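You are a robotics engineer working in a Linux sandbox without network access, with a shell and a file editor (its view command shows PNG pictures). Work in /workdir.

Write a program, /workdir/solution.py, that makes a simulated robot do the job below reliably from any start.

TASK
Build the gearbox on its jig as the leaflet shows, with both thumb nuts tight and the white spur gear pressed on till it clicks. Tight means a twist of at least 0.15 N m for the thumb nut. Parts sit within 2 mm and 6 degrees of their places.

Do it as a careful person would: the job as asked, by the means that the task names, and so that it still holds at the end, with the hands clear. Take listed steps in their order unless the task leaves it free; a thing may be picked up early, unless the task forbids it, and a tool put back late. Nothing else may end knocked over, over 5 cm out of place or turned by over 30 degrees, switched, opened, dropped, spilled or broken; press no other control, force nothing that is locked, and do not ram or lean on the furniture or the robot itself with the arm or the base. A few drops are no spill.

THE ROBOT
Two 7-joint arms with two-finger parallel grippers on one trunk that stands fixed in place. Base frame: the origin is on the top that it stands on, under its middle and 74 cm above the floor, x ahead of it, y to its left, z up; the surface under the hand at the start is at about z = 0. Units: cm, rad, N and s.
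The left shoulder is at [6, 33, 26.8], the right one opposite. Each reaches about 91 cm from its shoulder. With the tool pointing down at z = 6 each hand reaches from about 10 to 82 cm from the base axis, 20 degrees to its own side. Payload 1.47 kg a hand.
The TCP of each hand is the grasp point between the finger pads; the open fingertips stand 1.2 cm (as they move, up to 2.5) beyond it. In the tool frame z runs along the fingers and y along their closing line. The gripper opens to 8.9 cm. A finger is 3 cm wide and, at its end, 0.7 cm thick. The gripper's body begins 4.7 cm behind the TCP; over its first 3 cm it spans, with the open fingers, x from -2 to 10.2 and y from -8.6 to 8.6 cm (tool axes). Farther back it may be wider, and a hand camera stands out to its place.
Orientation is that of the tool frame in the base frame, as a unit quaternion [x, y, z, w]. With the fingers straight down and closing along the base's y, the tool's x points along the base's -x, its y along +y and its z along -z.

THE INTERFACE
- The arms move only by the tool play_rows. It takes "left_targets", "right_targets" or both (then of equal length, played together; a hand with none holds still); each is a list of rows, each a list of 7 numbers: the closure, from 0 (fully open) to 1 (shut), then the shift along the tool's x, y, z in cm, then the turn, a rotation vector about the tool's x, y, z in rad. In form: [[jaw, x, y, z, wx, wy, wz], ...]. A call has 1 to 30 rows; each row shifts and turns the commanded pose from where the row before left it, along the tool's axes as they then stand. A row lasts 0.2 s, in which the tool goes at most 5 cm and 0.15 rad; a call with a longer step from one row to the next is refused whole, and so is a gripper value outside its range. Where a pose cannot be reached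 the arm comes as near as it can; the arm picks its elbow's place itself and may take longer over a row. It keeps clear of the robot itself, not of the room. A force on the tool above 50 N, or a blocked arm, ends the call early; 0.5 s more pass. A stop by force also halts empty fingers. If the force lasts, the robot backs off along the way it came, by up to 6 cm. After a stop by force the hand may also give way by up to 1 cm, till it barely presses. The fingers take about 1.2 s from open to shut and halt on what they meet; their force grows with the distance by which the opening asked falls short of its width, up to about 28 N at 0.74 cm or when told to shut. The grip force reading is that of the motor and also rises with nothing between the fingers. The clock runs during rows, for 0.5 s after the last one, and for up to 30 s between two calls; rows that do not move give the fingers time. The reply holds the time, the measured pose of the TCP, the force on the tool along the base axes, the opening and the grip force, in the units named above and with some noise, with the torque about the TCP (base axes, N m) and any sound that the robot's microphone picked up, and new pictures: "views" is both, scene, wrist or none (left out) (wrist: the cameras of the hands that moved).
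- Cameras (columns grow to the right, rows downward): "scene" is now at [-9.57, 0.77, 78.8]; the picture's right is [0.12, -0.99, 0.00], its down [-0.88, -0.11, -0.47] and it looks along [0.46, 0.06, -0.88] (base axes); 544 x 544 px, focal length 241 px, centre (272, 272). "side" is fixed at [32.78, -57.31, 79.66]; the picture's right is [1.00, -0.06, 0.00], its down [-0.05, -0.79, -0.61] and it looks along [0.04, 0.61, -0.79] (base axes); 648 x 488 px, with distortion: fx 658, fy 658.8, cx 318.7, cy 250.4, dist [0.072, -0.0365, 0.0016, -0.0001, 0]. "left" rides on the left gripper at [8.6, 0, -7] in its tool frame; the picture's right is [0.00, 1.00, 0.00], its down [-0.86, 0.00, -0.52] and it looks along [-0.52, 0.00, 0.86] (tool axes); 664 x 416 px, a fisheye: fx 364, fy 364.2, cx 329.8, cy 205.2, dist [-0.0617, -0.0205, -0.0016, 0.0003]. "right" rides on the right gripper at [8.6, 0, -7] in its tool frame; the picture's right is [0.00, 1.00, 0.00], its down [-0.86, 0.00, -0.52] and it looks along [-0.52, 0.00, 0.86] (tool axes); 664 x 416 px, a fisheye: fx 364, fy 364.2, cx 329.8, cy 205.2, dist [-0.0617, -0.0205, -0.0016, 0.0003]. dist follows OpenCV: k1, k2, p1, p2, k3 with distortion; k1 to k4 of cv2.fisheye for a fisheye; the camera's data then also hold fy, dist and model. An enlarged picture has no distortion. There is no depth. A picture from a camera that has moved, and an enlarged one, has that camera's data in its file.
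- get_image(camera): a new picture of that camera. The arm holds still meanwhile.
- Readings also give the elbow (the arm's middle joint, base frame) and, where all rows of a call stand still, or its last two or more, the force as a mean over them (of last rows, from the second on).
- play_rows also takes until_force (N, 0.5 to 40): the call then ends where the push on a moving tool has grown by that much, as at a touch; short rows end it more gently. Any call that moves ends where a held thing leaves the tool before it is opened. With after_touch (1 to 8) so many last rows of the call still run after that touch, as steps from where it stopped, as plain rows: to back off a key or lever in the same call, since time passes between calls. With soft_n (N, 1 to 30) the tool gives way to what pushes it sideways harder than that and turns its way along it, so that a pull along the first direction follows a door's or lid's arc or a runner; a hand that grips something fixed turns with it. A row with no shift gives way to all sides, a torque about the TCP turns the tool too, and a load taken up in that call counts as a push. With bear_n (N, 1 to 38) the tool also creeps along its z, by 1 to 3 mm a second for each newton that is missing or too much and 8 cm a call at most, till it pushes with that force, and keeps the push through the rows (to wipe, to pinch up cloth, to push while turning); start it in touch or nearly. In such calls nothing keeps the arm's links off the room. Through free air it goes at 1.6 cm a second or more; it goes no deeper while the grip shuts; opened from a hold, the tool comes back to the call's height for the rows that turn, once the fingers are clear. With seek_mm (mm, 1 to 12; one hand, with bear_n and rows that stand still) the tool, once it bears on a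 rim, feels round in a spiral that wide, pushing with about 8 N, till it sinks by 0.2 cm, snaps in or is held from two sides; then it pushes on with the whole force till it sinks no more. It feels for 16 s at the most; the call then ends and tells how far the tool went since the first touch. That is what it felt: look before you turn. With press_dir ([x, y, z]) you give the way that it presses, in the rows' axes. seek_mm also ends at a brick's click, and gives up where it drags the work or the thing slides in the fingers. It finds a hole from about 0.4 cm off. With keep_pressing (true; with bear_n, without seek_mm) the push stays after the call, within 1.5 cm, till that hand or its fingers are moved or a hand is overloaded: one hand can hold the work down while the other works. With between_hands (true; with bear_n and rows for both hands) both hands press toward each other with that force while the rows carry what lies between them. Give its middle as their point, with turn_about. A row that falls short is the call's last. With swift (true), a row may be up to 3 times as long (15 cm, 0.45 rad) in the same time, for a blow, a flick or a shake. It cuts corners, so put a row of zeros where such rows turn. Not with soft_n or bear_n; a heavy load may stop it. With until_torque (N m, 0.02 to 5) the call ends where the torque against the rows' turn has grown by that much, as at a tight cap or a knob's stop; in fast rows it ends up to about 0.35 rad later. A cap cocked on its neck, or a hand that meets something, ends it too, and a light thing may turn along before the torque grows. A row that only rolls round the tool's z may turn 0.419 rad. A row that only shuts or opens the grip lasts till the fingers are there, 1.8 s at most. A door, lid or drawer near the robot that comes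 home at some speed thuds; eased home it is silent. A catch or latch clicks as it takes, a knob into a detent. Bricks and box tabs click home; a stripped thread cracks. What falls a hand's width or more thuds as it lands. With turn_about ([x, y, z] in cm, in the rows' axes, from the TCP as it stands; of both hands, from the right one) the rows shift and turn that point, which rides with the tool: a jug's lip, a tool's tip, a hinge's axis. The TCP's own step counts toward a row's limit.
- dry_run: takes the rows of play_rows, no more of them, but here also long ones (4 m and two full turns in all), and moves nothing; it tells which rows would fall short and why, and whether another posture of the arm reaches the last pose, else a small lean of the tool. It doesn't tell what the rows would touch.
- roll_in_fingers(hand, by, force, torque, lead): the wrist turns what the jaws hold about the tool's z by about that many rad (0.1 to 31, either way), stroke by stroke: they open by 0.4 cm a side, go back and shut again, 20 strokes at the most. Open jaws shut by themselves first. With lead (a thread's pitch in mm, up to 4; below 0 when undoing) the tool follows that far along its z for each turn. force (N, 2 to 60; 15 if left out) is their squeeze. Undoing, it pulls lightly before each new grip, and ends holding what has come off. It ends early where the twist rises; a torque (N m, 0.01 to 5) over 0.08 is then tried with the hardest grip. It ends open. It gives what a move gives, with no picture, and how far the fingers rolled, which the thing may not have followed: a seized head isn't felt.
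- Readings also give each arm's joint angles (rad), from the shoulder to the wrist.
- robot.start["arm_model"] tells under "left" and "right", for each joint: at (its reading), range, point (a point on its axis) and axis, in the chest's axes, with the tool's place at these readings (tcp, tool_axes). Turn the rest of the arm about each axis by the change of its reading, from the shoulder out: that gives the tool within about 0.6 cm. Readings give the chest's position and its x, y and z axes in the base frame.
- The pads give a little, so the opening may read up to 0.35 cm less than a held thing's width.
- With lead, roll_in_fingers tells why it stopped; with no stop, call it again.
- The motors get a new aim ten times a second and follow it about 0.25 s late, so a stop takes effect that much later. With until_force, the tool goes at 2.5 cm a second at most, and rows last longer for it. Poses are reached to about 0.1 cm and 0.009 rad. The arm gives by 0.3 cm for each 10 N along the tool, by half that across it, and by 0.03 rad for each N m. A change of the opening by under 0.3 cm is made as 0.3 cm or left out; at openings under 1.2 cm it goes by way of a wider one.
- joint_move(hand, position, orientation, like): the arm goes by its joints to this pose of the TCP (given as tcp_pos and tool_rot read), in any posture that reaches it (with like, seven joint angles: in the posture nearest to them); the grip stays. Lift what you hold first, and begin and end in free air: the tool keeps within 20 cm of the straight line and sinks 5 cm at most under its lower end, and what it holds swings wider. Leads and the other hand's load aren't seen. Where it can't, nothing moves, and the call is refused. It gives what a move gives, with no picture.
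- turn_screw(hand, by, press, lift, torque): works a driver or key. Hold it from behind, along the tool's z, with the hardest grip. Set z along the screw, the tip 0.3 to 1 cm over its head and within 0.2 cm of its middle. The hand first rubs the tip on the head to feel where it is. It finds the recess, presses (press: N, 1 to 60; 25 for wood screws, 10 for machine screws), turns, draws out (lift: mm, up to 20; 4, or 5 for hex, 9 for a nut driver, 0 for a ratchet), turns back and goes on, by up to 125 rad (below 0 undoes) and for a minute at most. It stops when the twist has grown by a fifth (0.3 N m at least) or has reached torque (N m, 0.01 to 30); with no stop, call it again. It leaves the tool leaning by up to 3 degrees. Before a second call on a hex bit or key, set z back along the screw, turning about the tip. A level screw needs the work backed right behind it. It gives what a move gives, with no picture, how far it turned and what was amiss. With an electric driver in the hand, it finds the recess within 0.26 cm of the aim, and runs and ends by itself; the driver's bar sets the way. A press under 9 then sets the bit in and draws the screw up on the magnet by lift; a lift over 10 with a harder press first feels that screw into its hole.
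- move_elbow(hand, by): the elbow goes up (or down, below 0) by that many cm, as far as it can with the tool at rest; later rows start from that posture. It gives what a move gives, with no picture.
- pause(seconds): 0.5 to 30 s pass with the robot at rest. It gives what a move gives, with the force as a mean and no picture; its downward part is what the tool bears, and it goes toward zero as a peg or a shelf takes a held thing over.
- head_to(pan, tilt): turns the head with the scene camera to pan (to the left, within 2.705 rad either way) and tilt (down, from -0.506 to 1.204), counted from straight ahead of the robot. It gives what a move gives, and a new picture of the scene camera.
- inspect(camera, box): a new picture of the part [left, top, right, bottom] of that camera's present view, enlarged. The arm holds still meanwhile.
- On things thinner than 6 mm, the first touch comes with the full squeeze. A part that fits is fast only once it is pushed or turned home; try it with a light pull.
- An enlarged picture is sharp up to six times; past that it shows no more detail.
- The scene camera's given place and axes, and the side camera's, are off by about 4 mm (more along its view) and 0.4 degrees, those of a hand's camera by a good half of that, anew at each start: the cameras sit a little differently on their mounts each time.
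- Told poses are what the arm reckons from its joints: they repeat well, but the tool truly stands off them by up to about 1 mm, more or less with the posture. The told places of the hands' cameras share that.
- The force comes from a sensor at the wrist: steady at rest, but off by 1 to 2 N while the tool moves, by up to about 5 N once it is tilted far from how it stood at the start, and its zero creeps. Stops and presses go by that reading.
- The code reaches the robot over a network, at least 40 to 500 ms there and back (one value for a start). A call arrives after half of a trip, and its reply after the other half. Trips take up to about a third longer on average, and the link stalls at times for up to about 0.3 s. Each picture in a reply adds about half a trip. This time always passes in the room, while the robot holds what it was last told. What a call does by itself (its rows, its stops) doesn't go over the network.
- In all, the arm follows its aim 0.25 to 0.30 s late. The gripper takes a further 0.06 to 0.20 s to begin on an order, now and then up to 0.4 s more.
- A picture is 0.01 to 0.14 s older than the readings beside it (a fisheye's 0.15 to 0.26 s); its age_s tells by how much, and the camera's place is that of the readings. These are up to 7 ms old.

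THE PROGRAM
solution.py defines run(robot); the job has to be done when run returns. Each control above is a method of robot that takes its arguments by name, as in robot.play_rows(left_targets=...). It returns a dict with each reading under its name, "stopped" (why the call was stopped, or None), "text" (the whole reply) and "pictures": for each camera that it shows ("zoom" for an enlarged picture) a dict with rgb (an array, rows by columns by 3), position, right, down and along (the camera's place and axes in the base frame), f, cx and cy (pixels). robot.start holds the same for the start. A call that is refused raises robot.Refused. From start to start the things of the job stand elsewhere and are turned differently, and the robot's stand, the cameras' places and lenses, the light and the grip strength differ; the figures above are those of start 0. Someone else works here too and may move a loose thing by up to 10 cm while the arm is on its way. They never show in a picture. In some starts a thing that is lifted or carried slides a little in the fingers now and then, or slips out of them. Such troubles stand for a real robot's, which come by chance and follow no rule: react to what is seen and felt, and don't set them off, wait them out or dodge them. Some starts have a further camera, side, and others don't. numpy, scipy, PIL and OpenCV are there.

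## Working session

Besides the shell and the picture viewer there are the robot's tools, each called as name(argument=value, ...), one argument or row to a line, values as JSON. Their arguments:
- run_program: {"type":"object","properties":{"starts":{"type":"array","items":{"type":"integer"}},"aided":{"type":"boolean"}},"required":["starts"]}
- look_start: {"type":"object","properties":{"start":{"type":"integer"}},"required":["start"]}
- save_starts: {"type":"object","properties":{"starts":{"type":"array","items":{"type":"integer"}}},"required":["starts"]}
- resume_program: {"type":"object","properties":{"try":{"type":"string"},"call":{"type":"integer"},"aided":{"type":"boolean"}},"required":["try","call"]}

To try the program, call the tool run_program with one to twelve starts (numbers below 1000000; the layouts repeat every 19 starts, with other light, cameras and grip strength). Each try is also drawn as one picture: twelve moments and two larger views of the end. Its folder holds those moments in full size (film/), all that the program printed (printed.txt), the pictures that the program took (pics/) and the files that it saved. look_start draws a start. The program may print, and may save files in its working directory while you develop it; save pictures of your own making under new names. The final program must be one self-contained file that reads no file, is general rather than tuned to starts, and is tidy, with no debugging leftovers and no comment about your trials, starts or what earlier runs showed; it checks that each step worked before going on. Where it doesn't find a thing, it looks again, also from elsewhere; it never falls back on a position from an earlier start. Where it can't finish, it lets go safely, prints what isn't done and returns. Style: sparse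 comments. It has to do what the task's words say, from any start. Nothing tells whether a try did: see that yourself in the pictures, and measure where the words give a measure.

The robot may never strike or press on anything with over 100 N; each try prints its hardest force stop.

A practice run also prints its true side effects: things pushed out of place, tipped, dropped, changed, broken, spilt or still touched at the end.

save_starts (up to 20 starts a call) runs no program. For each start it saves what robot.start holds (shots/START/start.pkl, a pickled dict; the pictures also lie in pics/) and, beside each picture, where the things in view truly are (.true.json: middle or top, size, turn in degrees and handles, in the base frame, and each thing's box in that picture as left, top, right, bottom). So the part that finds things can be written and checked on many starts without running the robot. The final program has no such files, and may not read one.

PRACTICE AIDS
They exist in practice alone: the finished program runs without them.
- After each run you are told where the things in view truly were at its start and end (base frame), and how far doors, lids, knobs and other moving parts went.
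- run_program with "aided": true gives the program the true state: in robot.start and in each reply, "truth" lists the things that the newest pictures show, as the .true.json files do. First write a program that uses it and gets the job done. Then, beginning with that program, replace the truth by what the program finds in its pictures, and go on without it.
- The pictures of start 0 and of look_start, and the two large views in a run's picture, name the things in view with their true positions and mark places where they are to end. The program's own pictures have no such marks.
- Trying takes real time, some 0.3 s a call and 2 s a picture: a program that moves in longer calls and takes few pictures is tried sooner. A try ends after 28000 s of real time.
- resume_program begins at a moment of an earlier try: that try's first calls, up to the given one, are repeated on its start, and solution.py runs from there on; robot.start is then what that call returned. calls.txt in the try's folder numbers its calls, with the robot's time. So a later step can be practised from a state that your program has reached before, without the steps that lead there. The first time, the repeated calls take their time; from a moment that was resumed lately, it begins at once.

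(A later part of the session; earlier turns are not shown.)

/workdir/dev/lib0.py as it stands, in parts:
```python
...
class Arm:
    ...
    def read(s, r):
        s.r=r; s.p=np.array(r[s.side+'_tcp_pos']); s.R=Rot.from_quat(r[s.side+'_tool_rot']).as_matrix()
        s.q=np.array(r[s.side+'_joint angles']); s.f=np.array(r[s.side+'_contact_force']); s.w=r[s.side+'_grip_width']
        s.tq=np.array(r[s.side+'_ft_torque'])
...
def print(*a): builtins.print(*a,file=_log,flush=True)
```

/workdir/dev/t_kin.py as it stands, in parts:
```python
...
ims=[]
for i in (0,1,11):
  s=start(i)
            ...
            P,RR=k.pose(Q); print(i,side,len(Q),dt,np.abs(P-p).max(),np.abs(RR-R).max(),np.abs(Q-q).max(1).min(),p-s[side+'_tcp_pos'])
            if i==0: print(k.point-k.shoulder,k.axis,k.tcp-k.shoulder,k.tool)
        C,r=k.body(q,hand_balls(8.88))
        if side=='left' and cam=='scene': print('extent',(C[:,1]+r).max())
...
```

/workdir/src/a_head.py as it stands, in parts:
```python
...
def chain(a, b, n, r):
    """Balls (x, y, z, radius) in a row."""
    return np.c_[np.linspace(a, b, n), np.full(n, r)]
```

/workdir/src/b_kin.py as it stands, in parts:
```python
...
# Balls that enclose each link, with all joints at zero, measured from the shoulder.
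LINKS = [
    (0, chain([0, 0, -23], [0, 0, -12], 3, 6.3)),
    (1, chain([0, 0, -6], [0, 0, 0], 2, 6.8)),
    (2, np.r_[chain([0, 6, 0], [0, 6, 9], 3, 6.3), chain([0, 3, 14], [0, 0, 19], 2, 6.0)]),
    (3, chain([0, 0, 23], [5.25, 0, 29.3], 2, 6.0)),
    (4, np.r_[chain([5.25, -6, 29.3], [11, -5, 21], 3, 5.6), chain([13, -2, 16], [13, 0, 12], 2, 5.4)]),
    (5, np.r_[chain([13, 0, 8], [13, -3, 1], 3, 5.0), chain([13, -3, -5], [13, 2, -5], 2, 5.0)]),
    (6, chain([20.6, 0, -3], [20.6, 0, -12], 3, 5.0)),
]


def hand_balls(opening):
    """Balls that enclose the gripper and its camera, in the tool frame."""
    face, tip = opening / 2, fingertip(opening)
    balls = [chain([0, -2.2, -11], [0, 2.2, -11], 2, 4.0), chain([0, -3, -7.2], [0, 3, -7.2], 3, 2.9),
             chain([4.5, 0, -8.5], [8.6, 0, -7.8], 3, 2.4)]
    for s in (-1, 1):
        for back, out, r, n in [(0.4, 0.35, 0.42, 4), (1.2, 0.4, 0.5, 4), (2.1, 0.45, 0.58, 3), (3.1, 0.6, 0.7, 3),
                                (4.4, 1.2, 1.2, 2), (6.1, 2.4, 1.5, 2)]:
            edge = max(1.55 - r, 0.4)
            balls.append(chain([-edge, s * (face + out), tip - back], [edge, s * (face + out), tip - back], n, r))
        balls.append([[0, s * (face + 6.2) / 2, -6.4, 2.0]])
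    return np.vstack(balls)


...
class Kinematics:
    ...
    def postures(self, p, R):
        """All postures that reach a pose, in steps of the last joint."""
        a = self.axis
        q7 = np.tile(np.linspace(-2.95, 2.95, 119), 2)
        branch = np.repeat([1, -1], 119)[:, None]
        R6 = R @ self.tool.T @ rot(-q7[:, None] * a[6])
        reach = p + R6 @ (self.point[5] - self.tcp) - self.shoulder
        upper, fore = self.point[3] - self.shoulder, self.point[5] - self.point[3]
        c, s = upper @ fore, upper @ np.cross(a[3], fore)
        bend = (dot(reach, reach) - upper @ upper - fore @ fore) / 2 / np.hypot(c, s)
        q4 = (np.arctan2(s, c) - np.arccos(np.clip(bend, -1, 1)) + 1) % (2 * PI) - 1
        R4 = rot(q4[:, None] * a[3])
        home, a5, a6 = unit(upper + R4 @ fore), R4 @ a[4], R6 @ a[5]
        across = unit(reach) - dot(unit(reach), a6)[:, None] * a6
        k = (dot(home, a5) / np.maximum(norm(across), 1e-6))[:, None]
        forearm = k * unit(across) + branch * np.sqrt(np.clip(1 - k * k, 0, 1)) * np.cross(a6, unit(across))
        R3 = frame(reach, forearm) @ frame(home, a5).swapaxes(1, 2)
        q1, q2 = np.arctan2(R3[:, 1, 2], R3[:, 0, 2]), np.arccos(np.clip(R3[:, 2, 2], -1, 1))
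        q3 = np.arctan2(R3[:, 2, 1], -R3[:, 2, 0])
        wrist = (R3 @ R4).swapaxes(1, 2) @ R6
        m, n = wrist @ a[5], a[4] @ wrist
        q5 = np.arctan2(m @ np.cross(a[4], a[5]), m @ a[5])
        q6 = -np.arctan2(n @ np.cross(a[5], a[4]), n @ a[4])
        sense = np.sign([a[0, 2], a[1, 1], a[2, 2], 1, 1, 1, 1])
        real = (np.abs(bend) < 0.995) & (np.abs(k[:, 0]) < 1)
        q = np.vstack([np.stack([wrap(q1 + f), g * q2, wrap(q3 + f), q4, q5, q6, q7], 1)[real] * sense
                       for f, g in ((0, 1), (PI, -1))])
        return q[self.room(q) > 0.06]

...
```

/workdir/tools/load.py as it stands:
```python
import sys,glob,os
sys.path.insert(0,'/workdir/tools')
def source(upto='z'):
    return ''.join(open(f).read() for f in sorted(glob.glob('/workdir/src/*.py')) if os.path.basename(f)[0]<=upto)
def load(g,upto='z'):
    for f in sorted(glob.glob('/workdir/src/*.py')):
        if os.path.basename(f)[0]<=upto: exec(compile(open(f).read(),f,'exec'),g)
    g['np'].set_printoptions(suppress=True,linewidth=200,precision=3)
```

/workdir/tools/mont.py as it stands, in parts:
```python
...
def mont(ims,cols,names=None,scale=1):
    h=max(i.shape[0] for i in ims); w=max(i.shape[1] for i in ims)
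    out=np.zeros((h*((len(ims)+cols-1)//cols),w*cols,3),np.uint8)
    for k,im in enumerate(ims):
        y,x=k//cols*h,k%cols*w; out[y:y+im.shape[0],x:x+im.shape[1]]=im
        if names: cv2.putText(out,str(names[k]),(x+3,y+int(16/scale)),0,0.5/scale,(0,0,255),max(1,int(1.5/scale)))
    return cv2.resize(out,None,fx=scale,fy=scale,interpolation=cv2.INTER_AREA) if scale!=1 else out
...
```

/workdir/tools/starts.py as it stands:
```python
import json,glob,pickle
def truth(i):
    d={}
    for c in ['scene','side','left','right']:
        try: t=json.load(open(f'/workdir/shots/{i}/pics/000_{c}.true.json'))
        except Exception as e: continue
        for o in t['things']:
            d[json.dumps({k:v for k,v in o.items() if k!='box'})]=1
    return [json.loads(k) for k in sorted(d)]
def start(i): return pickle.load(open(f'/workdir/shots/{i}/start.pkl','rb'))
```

View /workdir/view/a.png

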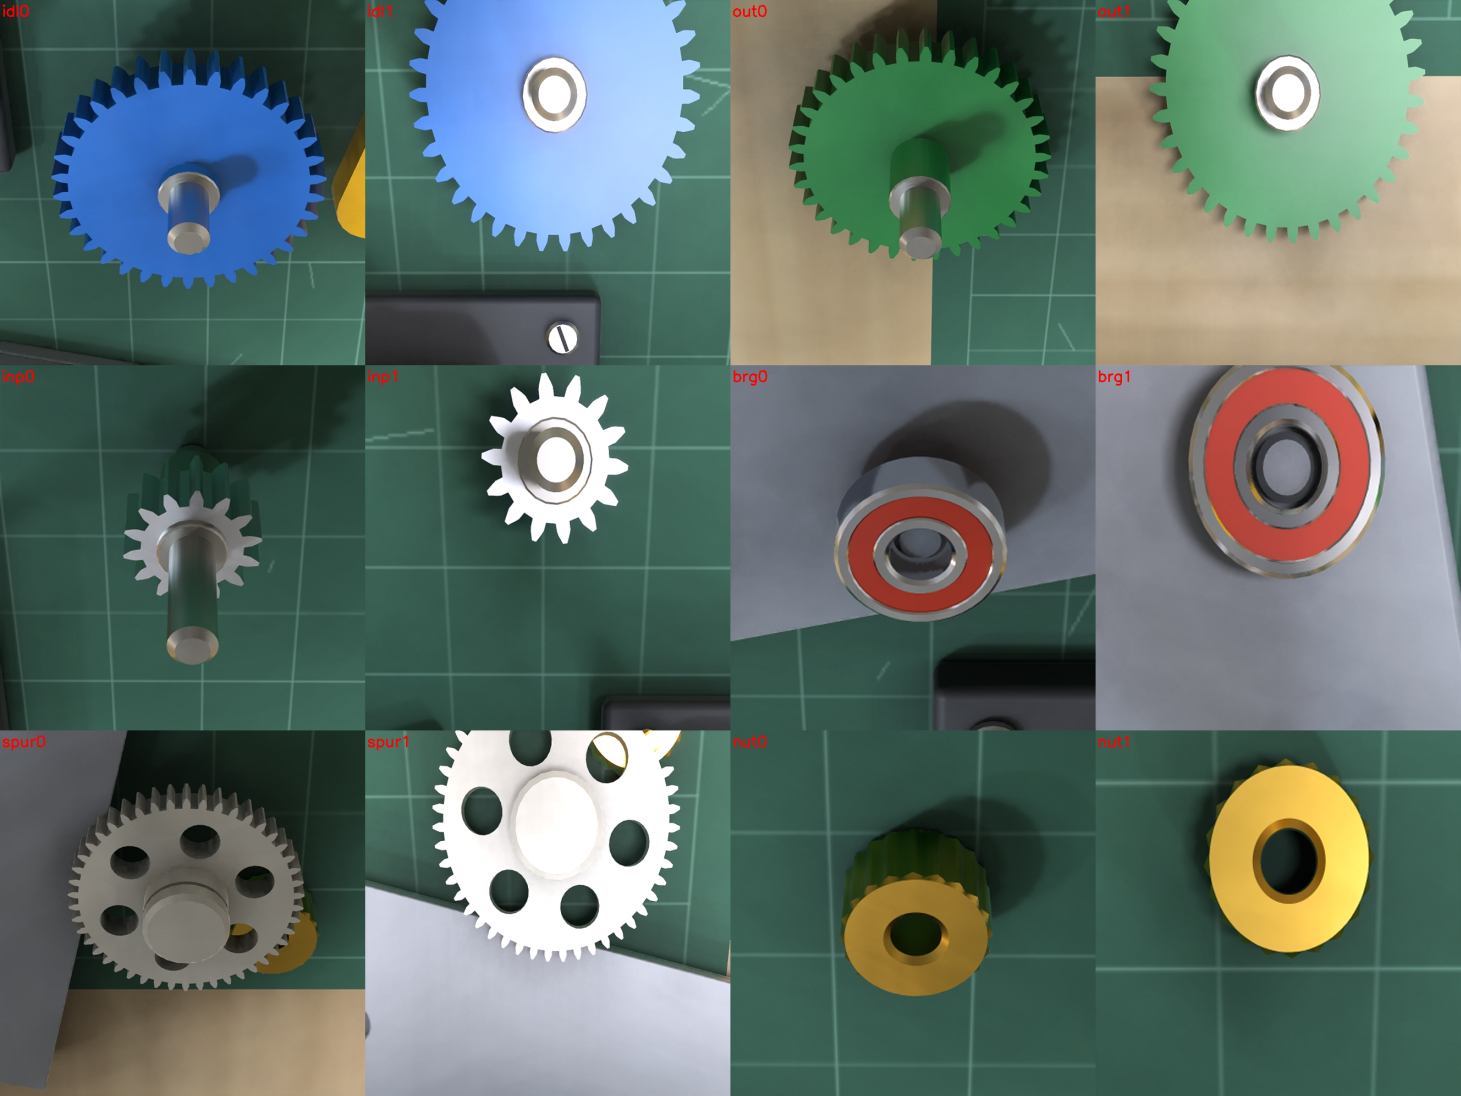

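```bash
cd /workdir && python3 - <<'EOF'
import sys; sys.path.insert(0,'/workdir/tools')
from load import load; load(globals(),'b')
from starts import *
s=start(0)
for side in ('left','right'):
    k=Kinematics(s['arm_model'][side],np.array(s['chest position']))
    print(np.c_[k.point-k.shoulder,k.axis],k.tcp-k.shoulder,k.tool,k.shoulder)
EOF
```

```text
[[ -0.     -0.      0.      0.      0.     -1.   ]
 [  0.      0.      0.     -0.      1.      0.   ]
 [  0.005  -0.003  29.306  -0.     -0.     -1.   ]
 [  5.26   -0.001  29.306  -0.      1.     -0.   ]
 [ -2.481   0.001  63.556  -0.      0.     -1.   ]
 [ -2.481   0.001  63.556  -0.      1.      0.   ]
 [-10.083  -0.004  73.257  -0.      0.     -1.   ]] [-10.086  -0.012  88.238] [[-1.  0.  0.]
 [-0. -1. -0.]
 [ 0. -0.  1.]] [ 6.   32.98 26.8 ]
[[  0.      0.      0.      0.      0.      1.   ]
 [  0.      0.      0.     -0.      1.      0.   ]
 [  0.004   0.004  29.301   0.     -0.      1.   ]
 [  5.248  -0.001  29.301  -0.      1.      0.   ]
 [ -2.505  -0.001  63.556   0.     -0.      1.   ]
 [ -2.505  -0.001  63.556  -0.      1.      0.   ]
 [-10.101  -0.005  73.253   0.     -0.      1.   ]] [-10.094  -0.01   88.233] [[-1.  0.  0.]
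 [-0. -1. -0.]
 [ 0. -0.  1.]] [  6.   -33.02  26.8 ]
```

```bash
cd /workdir && python3 - <<'EOF'
s=open('src/b_kin.py').read()
s=s.replace("""np.r_[chain([5.25, -6, 29.3], [11, -5, 21], 3, 5.6), chain([13, -2, 16], [13, 0, 12], 2, 5.4)]""","""np.r_[chain([5.25, -6, 29.3], [-0.5, -5, 37.6], 3, 5.6), chain([-2.5, -2, 42.6], [-2.5, 0, 46.6], 2, 5.4)]""")
s=s.replace("""np.r_[chain([13, 0, 8], [13, -3, 1], 3, 5.0), chain([13, -3, -5], [13, 2, -5], 2, 5.0)]""","""np.r_[chain([-2.5, 0, 50.6], [-2.5, -3, 57.6], 3, 5.0), chain([-2.5, -3, 63.6], [-2.5, 2, 63.6], 2, 5.0)]""")
s=s.replace("chain([20.6, 0, -3], [20.6, 0, -12], 3, 5.0)","chain([-10.1, 0, 61.6], [-10.1, 0, 70.6], 3, 5.0)")
s=s.replace("q4 = (np.arctan2(s, c) - np.arccos(np.clip(bend, -1, 1)) + 1) % (2 * PI) - 1","q4 = np.arctan2(s, c) + np.arccos(np.clip(bend, -1, 1))")
open('src/b_kin.py','w').write(s)
EOF
python3 dev/t_kin.py
```

```text
0 left 172 0.0008678436279296875 0.02583963401257705 0.0002873243901009236 0.019098334040671627 [ 0.015 -0.004 -0.   ]
[[ -0.     -0.      0.   ]
 [  0.      0.      0.   ]
 [  0.005  -0.003  29.306]
 [  5.26   -0.001  29.306]
 [ -2.481   0.001  63.556]
 [ -2.481   0.001  63.556]
 [-10.083  -0.004  73.257]] [[ 0.  0. -1.]
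 [-0.  1.  0.]
 [-0. -0. -1.]
 [-0.  1. -0.]
 [-0.  0. -1.]
 [-0.  1.  0.]
 [-0.  0. -1.]] [-10.086  -0.012  88.238] [[-1.  0.  0.]
 [-0. -1. -0.]
 [ 0. -0.  1.]]
extent 58.553253762528755
0 right 110 0.0006914138793945312 0.0194923709753283 0.00011491016673255666 0.1817271431862031 [ 0.019 -0.028  0.001]
[[  0.      0.      0.   ]
 [  0.      0.      0.   ]
 [  0.004   0.004  29.301]
 [  5.248  -0.001  29.301]
 [ -2.505  -0.001  63.556]
 [ -2.505  -0.001  63.556]
 [-10.101  -0.005  73.253]] [[ 0.  0.  1.]
 [-0.  1.  0.]
 [ 0. -0.  1.]
 [-0.  1.  0.]
 [ 0. -0.  1.]
 [-0.  1.  0.]
 [ 0. -0.  1.]] [-10.094  -0.01   88.233] [[-1.  0.  0.]
 [-0. -1. -0.]
 [ 0. -0.  1.]]
1 left 92 0.0007257461547851562 0.011961931996608222 0.0001523000407026386 0.014841075610943832 [ 0.022 -0.016 -0.019]
extent 81.30127990869883
1 right 90 0.0006573200225830078 0.010960116934988662 0.00018199084493108575 0.8117867341971491 [ 0.059 -0.031  0.014]
11 left 104 0.0007293224334716797 0.020320388228086017 0.00015091629975241225 0.05950849298854877 [-0.025  0.002 -0.073]
extent 45.20995717371805
11 right 128 0.0006721019744873047 0.015060353604908983 0.0001448815397999464 0.034921703287116745 [-0.016  0.001  0.034]
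```

View /workdir/view/a.png

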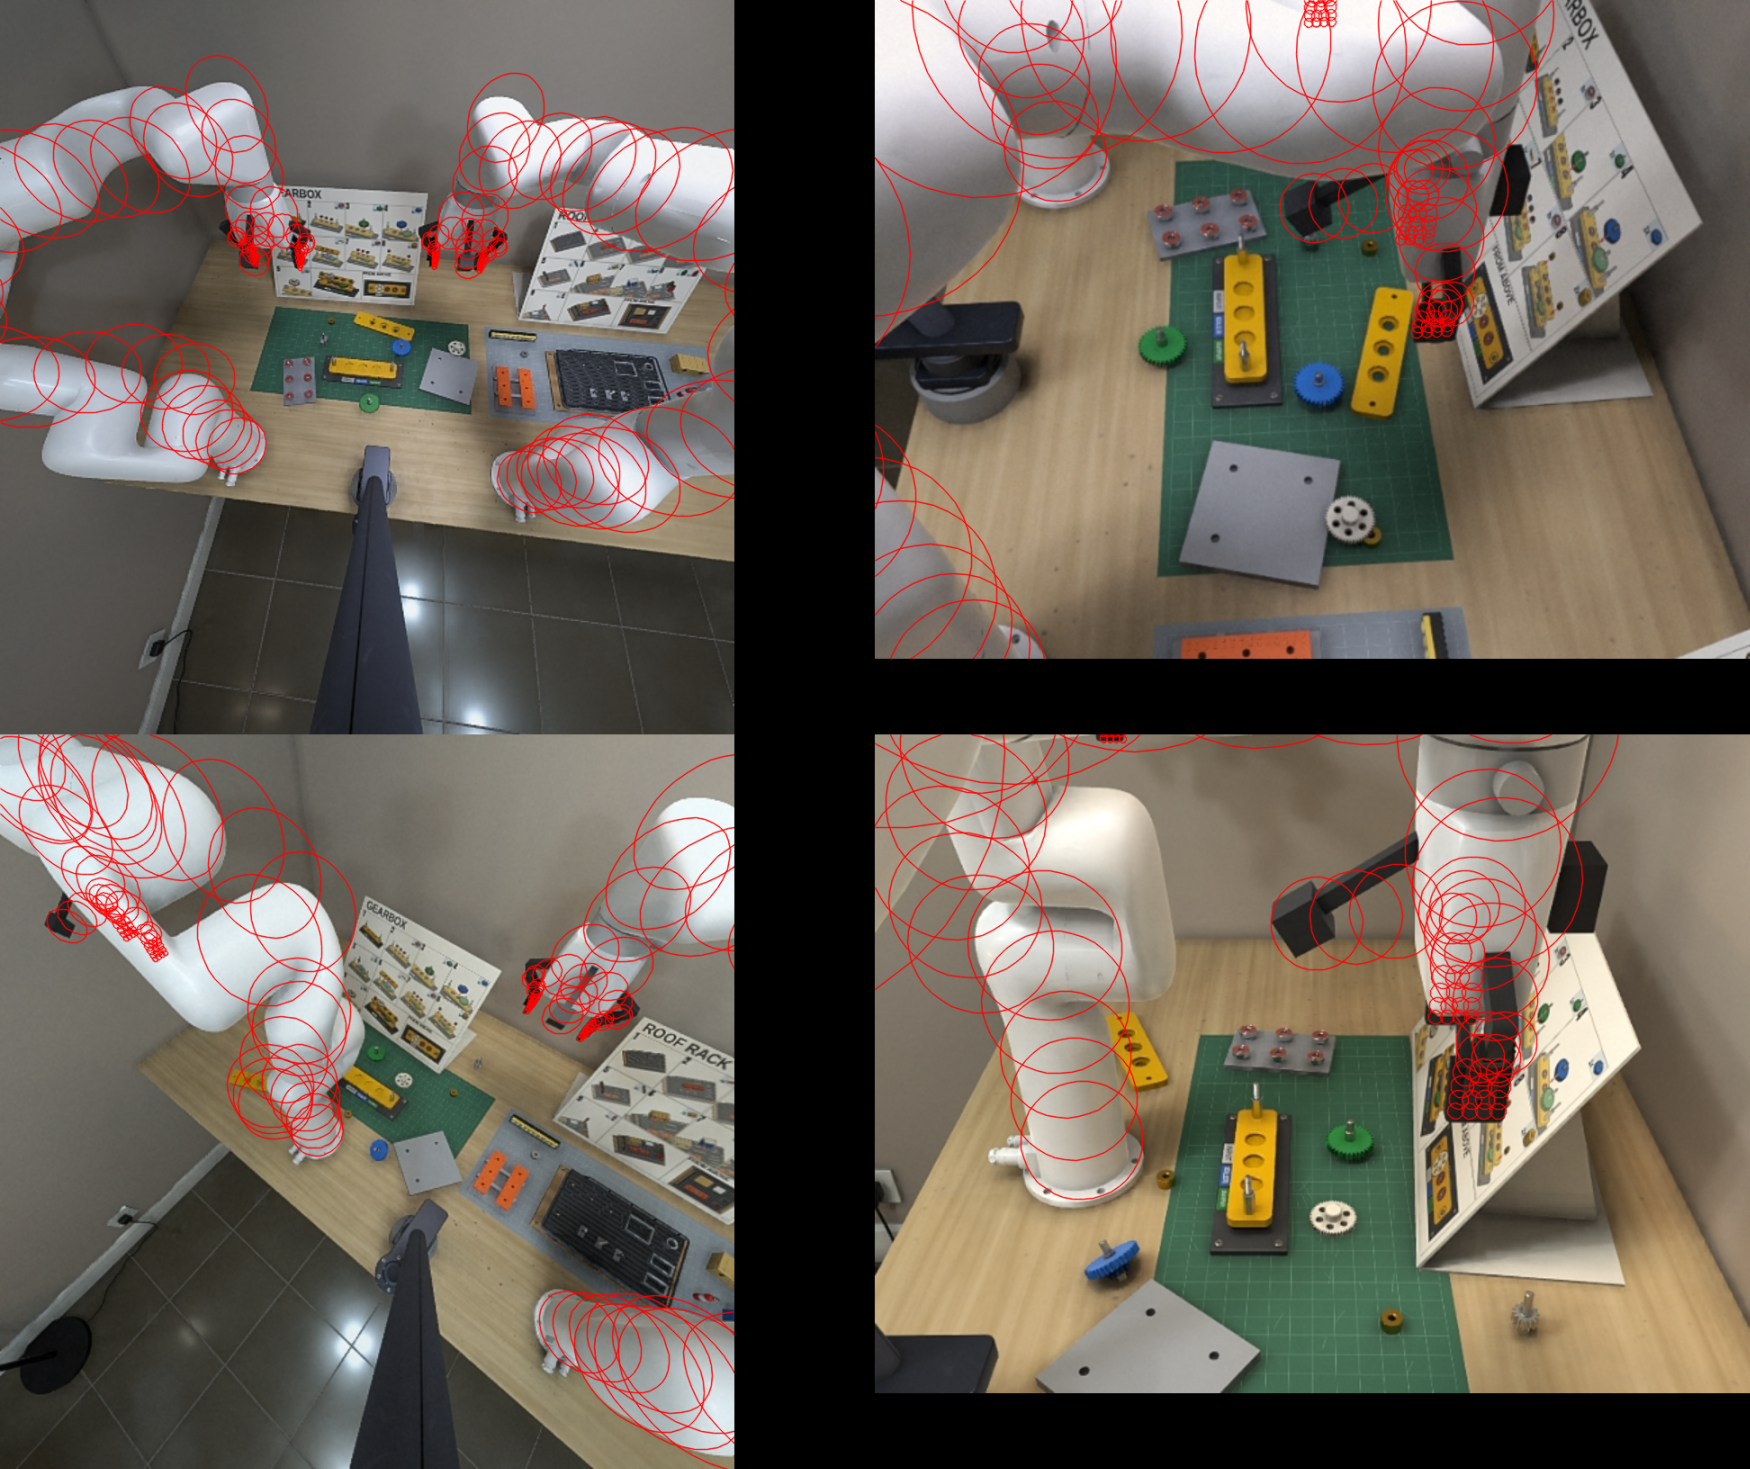

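```bash
cd /workdir && python3 - <<'EOF'
s=open('src/b_kin.py').read()
a=s.index('LINKS = ['); b=s.index('def hand_balls')
s=s[:a]+'''LINKS = [
    (0, np.r_[[[0, 0, -26.8, 6.5], [-7.5, 0, -24, 2.5]], chain([0, 0, -22], [0, 0, -10], 4, 5.1)]),
    (1, chain([0, 0, -5], [0, 0.5, 0], 2, 6.2)),
    (2, np.r_[chain([0, -7, 0], [0, -7, 11], 3, 5.8), chain([0, -3.5, 13], [0, 0, 15], 2, 5.8)]),
    (3, chain([0, 0, 20], [5.25, -0.5, 29.3], 3, 5.8)),
    (4, np.r_[chain([5.25, 6.5, 29.3], [-2, 6, 39], 3, 5.3), chain([-2.5, 2.5, 41], [-2.5, 0, 45], 2, 5.2)]),
    (5, np.r_[chain([-2.5, 0, 50], [-2.5, 4, 57], 3, 4.8), chain([-2.5, 5, 63.6], [-2.5, -0.5, 63.6], 2, 5.0)]),
    (6, chain([-10.1, 0, 62], [-10.1, 0, 71], 3, 4.8)),
]


'''+s[b:]
s=s.replace("chain([4.5, 0, -8.5], [8.6, 0, -7.8], 3, 2.4)]","chain([4.5, 0, -12], [9.2, 0, -8], 3, 2.3), chain([-4.3, 0, -13.5], [-4.3, 0, -10], 2, 2.4)]")
open('src/b_kin.py','w').write(s)
s=open('dev/t_kin.py').read()
s=s.replace("for i in (0,1,11):","for i in (11,1):").replace("            if i==0: print(k.point-k.shoulder,k.axis,k.tcp-k.shoulder,k.tool)\n","")
open('dev/t_kin.py','w').write(s)
EOF
python3 dev/t_kin.py
```

```text
11 left 104 0.000942230224609375 0.020320388228086017 0.00015091629975241225 0.05950849298854877 [-0.025  0.002 -0.073]
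extent 46.8286443906987
11 right 128 0.0007038116455078125 0.015060353604908983 0.0001448815397999464 0.034921703287116745 [-0.016  0.001  0.034]
1 left 92 0.0007600784301757812 0.011961931996608222 0.0001523000407026386 0.014841075610943832 [ 0.022 -0.016 -0.019]
extent 81.30127990869883
1 right 90 0.0006520748138427734 0.010960116934988662 0.00018199084493108575 0.8117867341971491 [ 0.059 -0.031  0.014]
```

View /workdir/view/a.png

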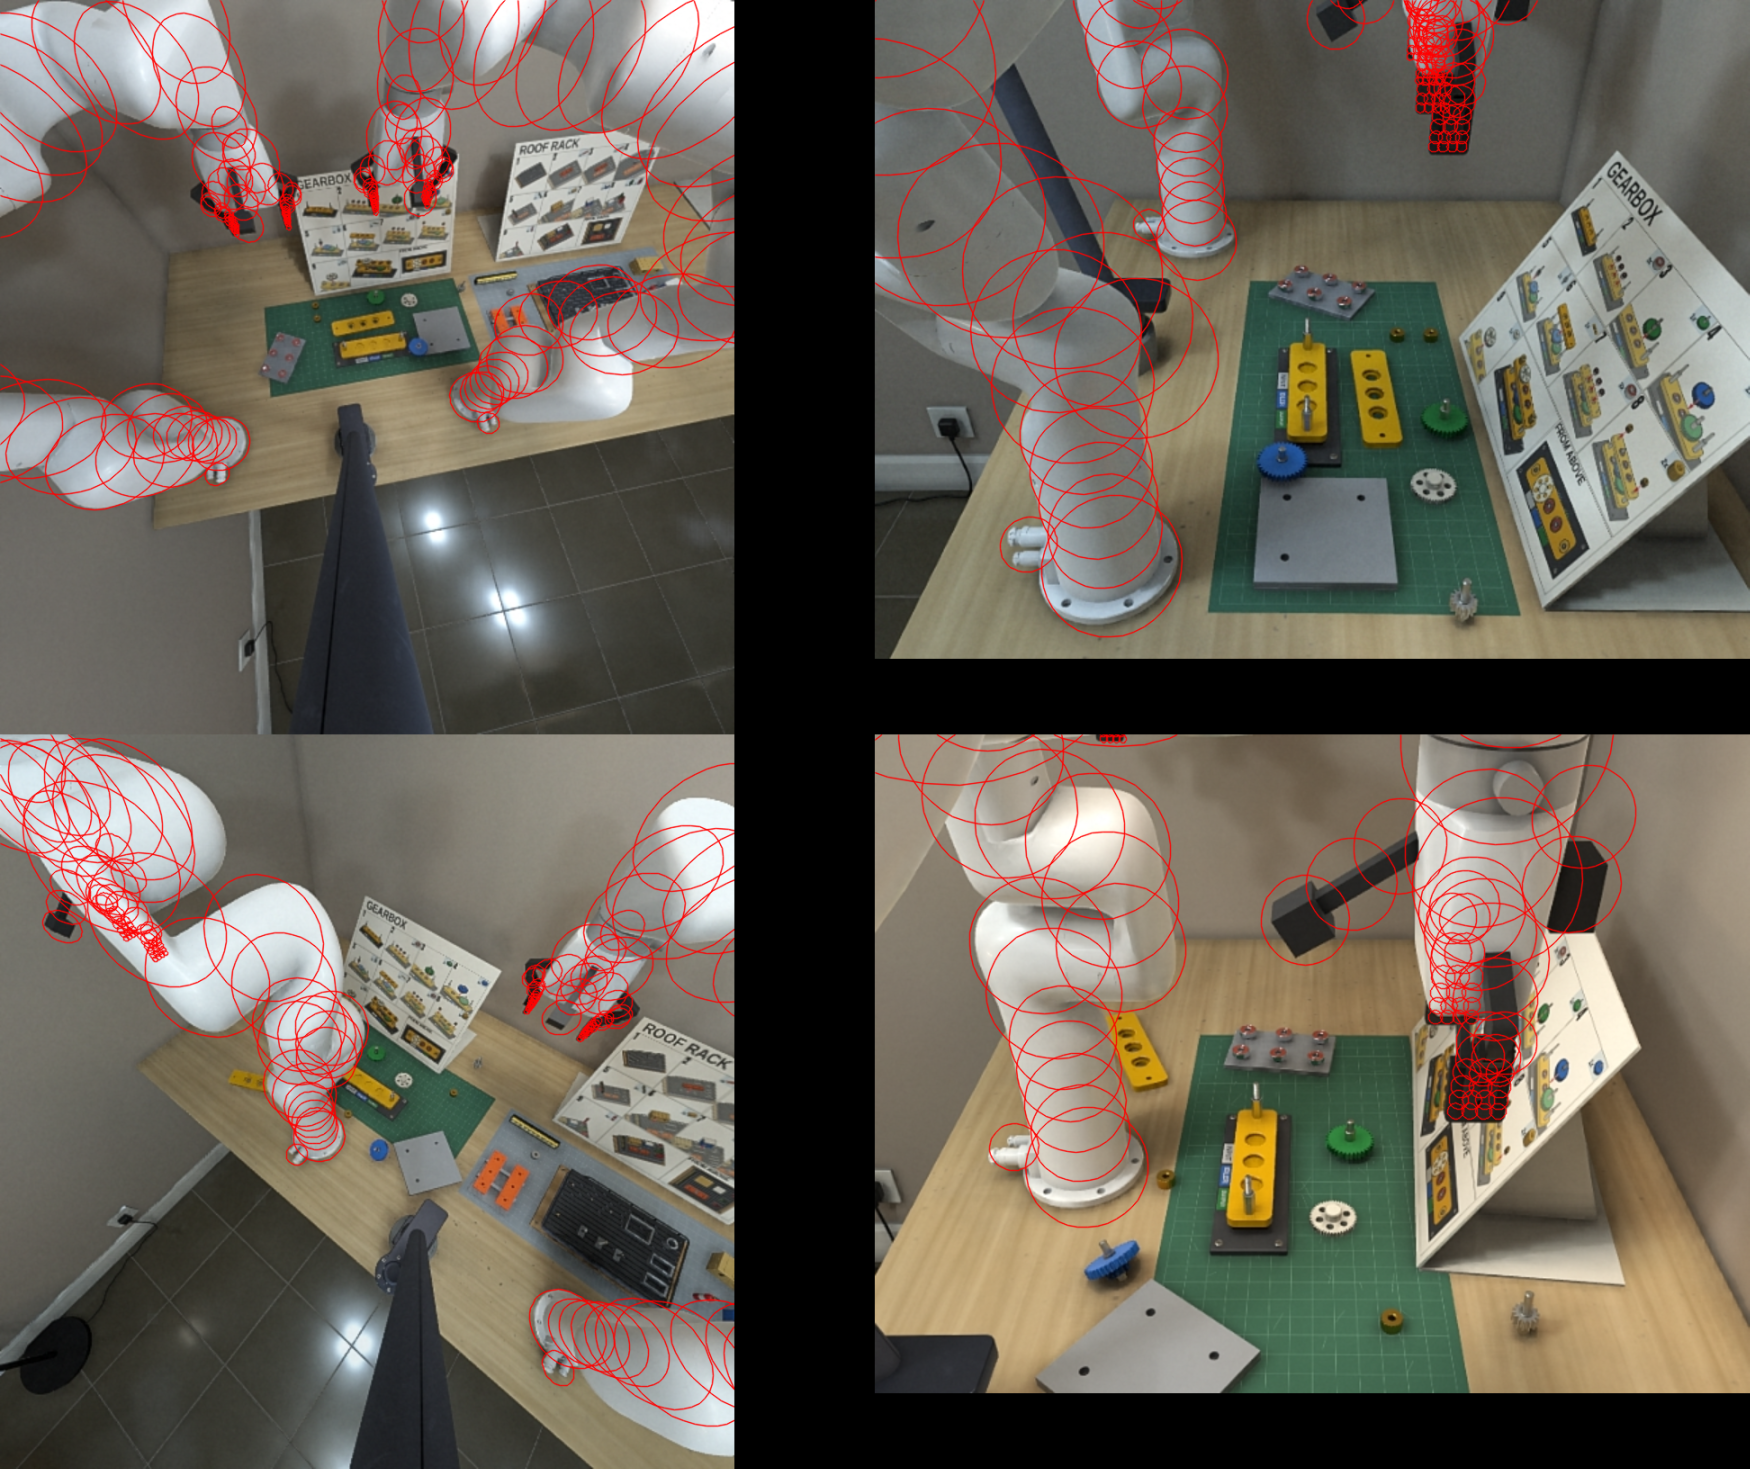

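```bash
cd /workdir && python3 - <<'EOF'
import sys; sys.path.insert(0,'/workdir/tools')
from starts import *; from mont import mont
import numpy as np, cv2
def rect(c,P):
    d=P-c['position']; v=np.stack([d@c['right'],d@c['down'],d@c['along']],-1)
    if 'dist' in c and len(c['dist'])==5:
        K=np.array([[c['f'],0,c['cx']],[0,c['fy'],c['cy']],[0,0,1]])
        uv=cv2.projectPoints(v.reshape(-1,3),np.zeros(3),np.zeros(3),K,np.array(c['dist']))[0].reshape(P.shape[:2]+(2,))
        uv[np.abs(v[...,0]/v[...,2])>0.7]=-1; uv[np.abs(v[...,1]/v[...,2])>0.7]=-1
    else: uv=v[...,:2]/v[...,2:]*c['f']+[c['cx'],c['cy']]
    return cv2.remap(c['rgb'][...,::-1].copy(),(uv[...,0]-.5).astype(np.float32),(uv[...,1]-.5).astype(np.float32),cv2.INTER_CUBIC)
ims=[]
for i in (3,8,10,11,14,16):
    c=start(i)['pictures']['side']; s=12
    x,z=np.meshgrid(np.arange(-20,15,1/s),np.arange(45,-5,-1/s))
    im=rect(c,np.stack([x,0*x,z],-1))
    for k in range(-20,15,5): cv2.line(im,((k+20)*s,0),((k+20)*s,2000),(0,255,255) if k else (0,0,255),1)
    for k in range(0,45,5): cv2.line(im,(0,(45-k)*s),(2000,(45-k)*s),(0,255,255) if k else (0,0,255),1)
    ims.append(im)
cv2.imwrite('view/a.png',mont(ims,3))
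EOF
```

```text
(no output)
```

View /workdir/view/a.png

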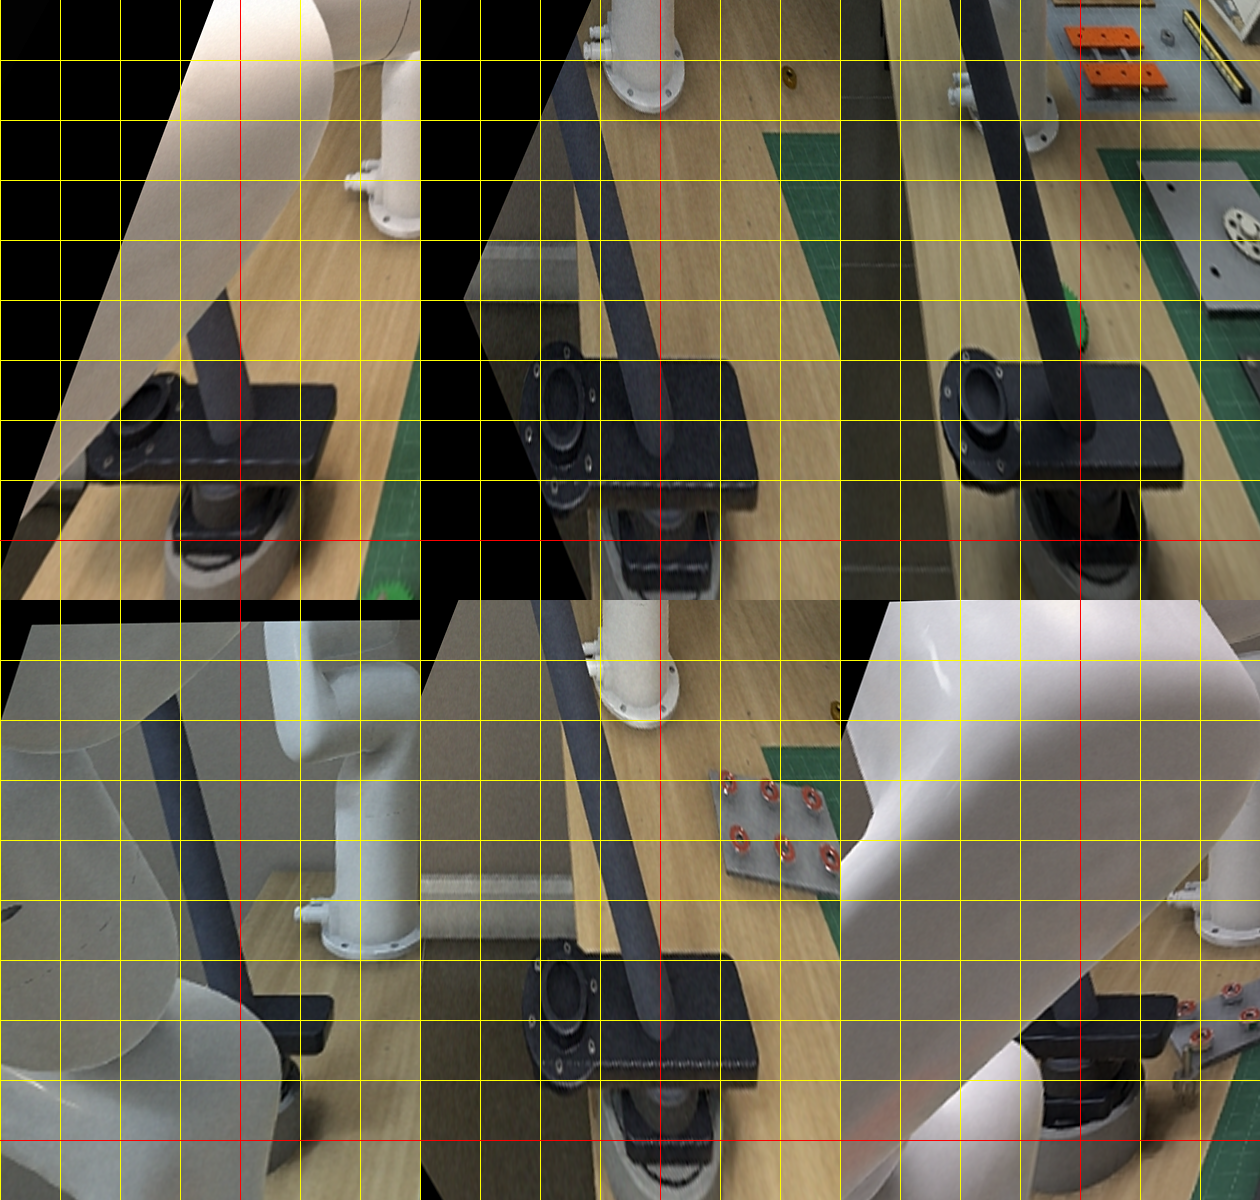

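```bash
cd /workdir && python3 - <<'EOF'
import sys; sys.path.insert(0,'/workdir/tools')
from load import load; load(globals(),'b')
from starts import *
np.set_printoptions(precision=4)
for i in range(0,19,2):
    s=start(i); out=[i]
    for side in ('left','right'):
        c=s['pictures'][side]; R=np.array(s['arm_model'][side]['tool_axes']).T; p=np.array(s[side+'_tcp_pos'])
        out+=[np.round(R.T@(c['position']-p),2),R.T@c['along'],round(c['f'],1),round(c['cx'],1),round(c['cy'],1),c['rgb'].shape[:2]]
    c=s['pictures']['scene']; print(*out,c['position'],c['f'],c['cx'],c['rgb'].shape,s['head pan, tilt'],s['chest position'])
print({k:v for k,v in s['pictures']['left'].items() if k!='rgb'})
EOF
python3 - <<'EOF'
import sys; sys.path.insert(0,'/workdir/tools')
from starts import *; from mont import mont
import numpy as np, cv2
def rect(c,P):
    d=P-c['position']; v=np.stack([d@c['right'],d@c['down'],d@c['along']],-1)
    uv=v[...,:2]/v[...,2:]*c['f']+[c['cx'],c['cy']]
    return cv2.remap(c['rgb'][...,::-1].copy(),(uv[...,0]-.5).astype(np.float32),(uv[...,1]-.5).astype(np.float32),cv2.INTER_CUBIC)
ims=[]
for i,(jx,jy) in {0:(29.5,6),11:(24.5,-9),1:(24.5,30.5),16:(19.5,-4)}.items():
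    c=start(i)['pictures']['scene']; s=5
    y,x=np.meshgrid(np.arange(70,-70,-1/s),np.arange(60,-40,-1/s))
    im=rect(c,np.stack([x+jx,y+jy,0*x],-1))
    for k in range(0,140,10): cv2.line(im,(k*s,0),(k*s,2000),(0,255,255) if k!=70 else (0,0,255),1)
    for k in range(0,100,10): cv2.line(im,(0,k*s),(2000,k*s),(0,255,255) if k!=60 else (0,0,255),1)
    ims.append(im)
cv2.imwrite('/workdir/view/a.png',mont(ims,2))
EOF
```

```text
0 [ 8.59 -0.01 -6.97] [-0.5168  0.0004  0.8561] 364.0 329.8 205.2 (416, 664) [ 8.51 -0.1  -7.05] [-0.5167  0.0005  0.8562] 364.0 329.8 205.2 (416, 664) [-9.57  0.77 78.8 ] 240.7 272.0 (544, 544, 3) [0.12, 1.084] [0.0, -0.02, 26.8]
2 [ 8.57 -0.03 -7.  ] [-0.5163 -0.      0.8563] 364.0 329.8 205.2 (416, 664) [ 8.53 -0.08 -7.04] [-0.5165 -0.0004  0.8562] 364.0 329.8 205.2 (416, 664) [-10.62   3.77  78.89] 225.9 272.0 (544, 544, 3) [0.611, 1.07] [0.01, 0.0, 26.81]
4 [ 8.56 -0.03 -6.95] [-0.5174 -0.0005  0.8557] 364.0 329.8 205.2 (416, 664) [ 8.49 -0.06 -7.05] [-0.5172 -0.0009  0.8559] 364.0 329.8 205.2 (416, 664) [-9.9  -0.41 78.48] 260.1 272.0 (544, 544, 3) [-0.066, 1.136] [-0.0, 0.01, 26.79]
6 [ 8.58  0.01 -6.97] [-0.5178  0.0014  0.8556] 364.0 329.8 205.2 (416, 664) [ 8.57  0.09 -7.08] [-0.5179  0.0014  0.8555] 364.0 329.8 205.2 (416, 664) [-9.76 -0.75 78.64] 226.8 272.0 (544, 544, 3) [-0.119, 1.112] [-0.01, -0.0, 26.78]
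8 [ 8.56 -0.04 -6.99] [-0.5163 -0.0002  0.8564] 364.0 329.8 205.2 (416, 664) [ 8.5  -0.03 -7.03] [-0.5161 -0.0005  0.8565] 364.0 329.8 205.2 (416, 664) [-9.82 -0.94 78.6 ] 203.4 272.0 (544, 544, 3) [-0.15, 1.117] [0.01, 0.0, 26.81]
10 [ 8.58  0.   -6.99] [-0.517  -0.0027  0.8559] 364.0 329.8 205.2 (416, 664) [ 8.6  -0.05 -7.04] [-0.5172 -0.0025  0.8559] 364.0 329.8 205.2 (416, 664) [-10.26   0.55  78.2 ] 278.9 272.0 (544, 544, 3) [0.098, 1.183] [-0.01, -0.01, 26.78]
12 [ 8.57  0.01 -7.01] [-0.5168  0.0001  0.8562] 364.0 329.8 205.2 (416, 664) [ 8.65 -0.01 -7.02] [-0.5168  0.0001  0.8561] 364.0 329.8 205.2 (416, 664) [-9.44 -0.44 78.9 ] 229.4 272.0 (544, 544, 3) [-0.068, 1.07] [-0.01, 0.0, 26.8]
14 [ 8.62 -0.02 -6.96] [-0.5169  0.0004  0.856 ] 364.0 329.8 205.2 (416, 664) [ 8.61 -0.07 -7.05] [-0.5168  0.0006  0.8561] 364.0 329.8 205.2 (416, 664) [-10.15  -0.36  78.13] 253.2 272.0 (544, 544, 3) [-0.061, 1.176] [0.01, 0.02, 26.8]
16 [ 8.56 -0.03 -6.99] [-0.5164  0.0001  0.8563] 364.0 329.8 205.2 (416, 664) [ 8.48 -0.06 -7.07] [-0.5167  0.0002  0.8561] 364.0 329.8 205.2 (416, 664) [-10.38   0.46  78.1 ] 225.4 272.0 (544, 544, 3) [0.082, 1.201] [-0.01, -0.0, 26.81]
18 [ 8.58  0.   -7.  ] [-0.517  -0.0003  0.8561] 364.0 329.8 205.2 (416, 664) [ 8.66 -0.05 -7.05] [-0.5171 -0.0003  0.8559] 364.0 329.8 205.2 (416, 664) [-9.29  0.18 79.03] 215.0 272.0 (544, 544, 3) [0.026, 1.051] [-0.02, 0.0, 26.8]
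{'position': array([25.12, 31.72, 42.88]), 'right': array([-0.0006,  1.    , -0.0011]), 'down': array([0.857 , 0.0011, 0.5155]), 'along': array([ 0.5155, -0.0005, -0.857 ]), 'f': 364.0, 'cx': 329.8, 'cy': 205.2, 'fy': 364.2, 'dist': array([-0.0617, -0.0205, -0.0016,  0.0003]), 'model': 'fisheye', 'age_s': 0.231}
```

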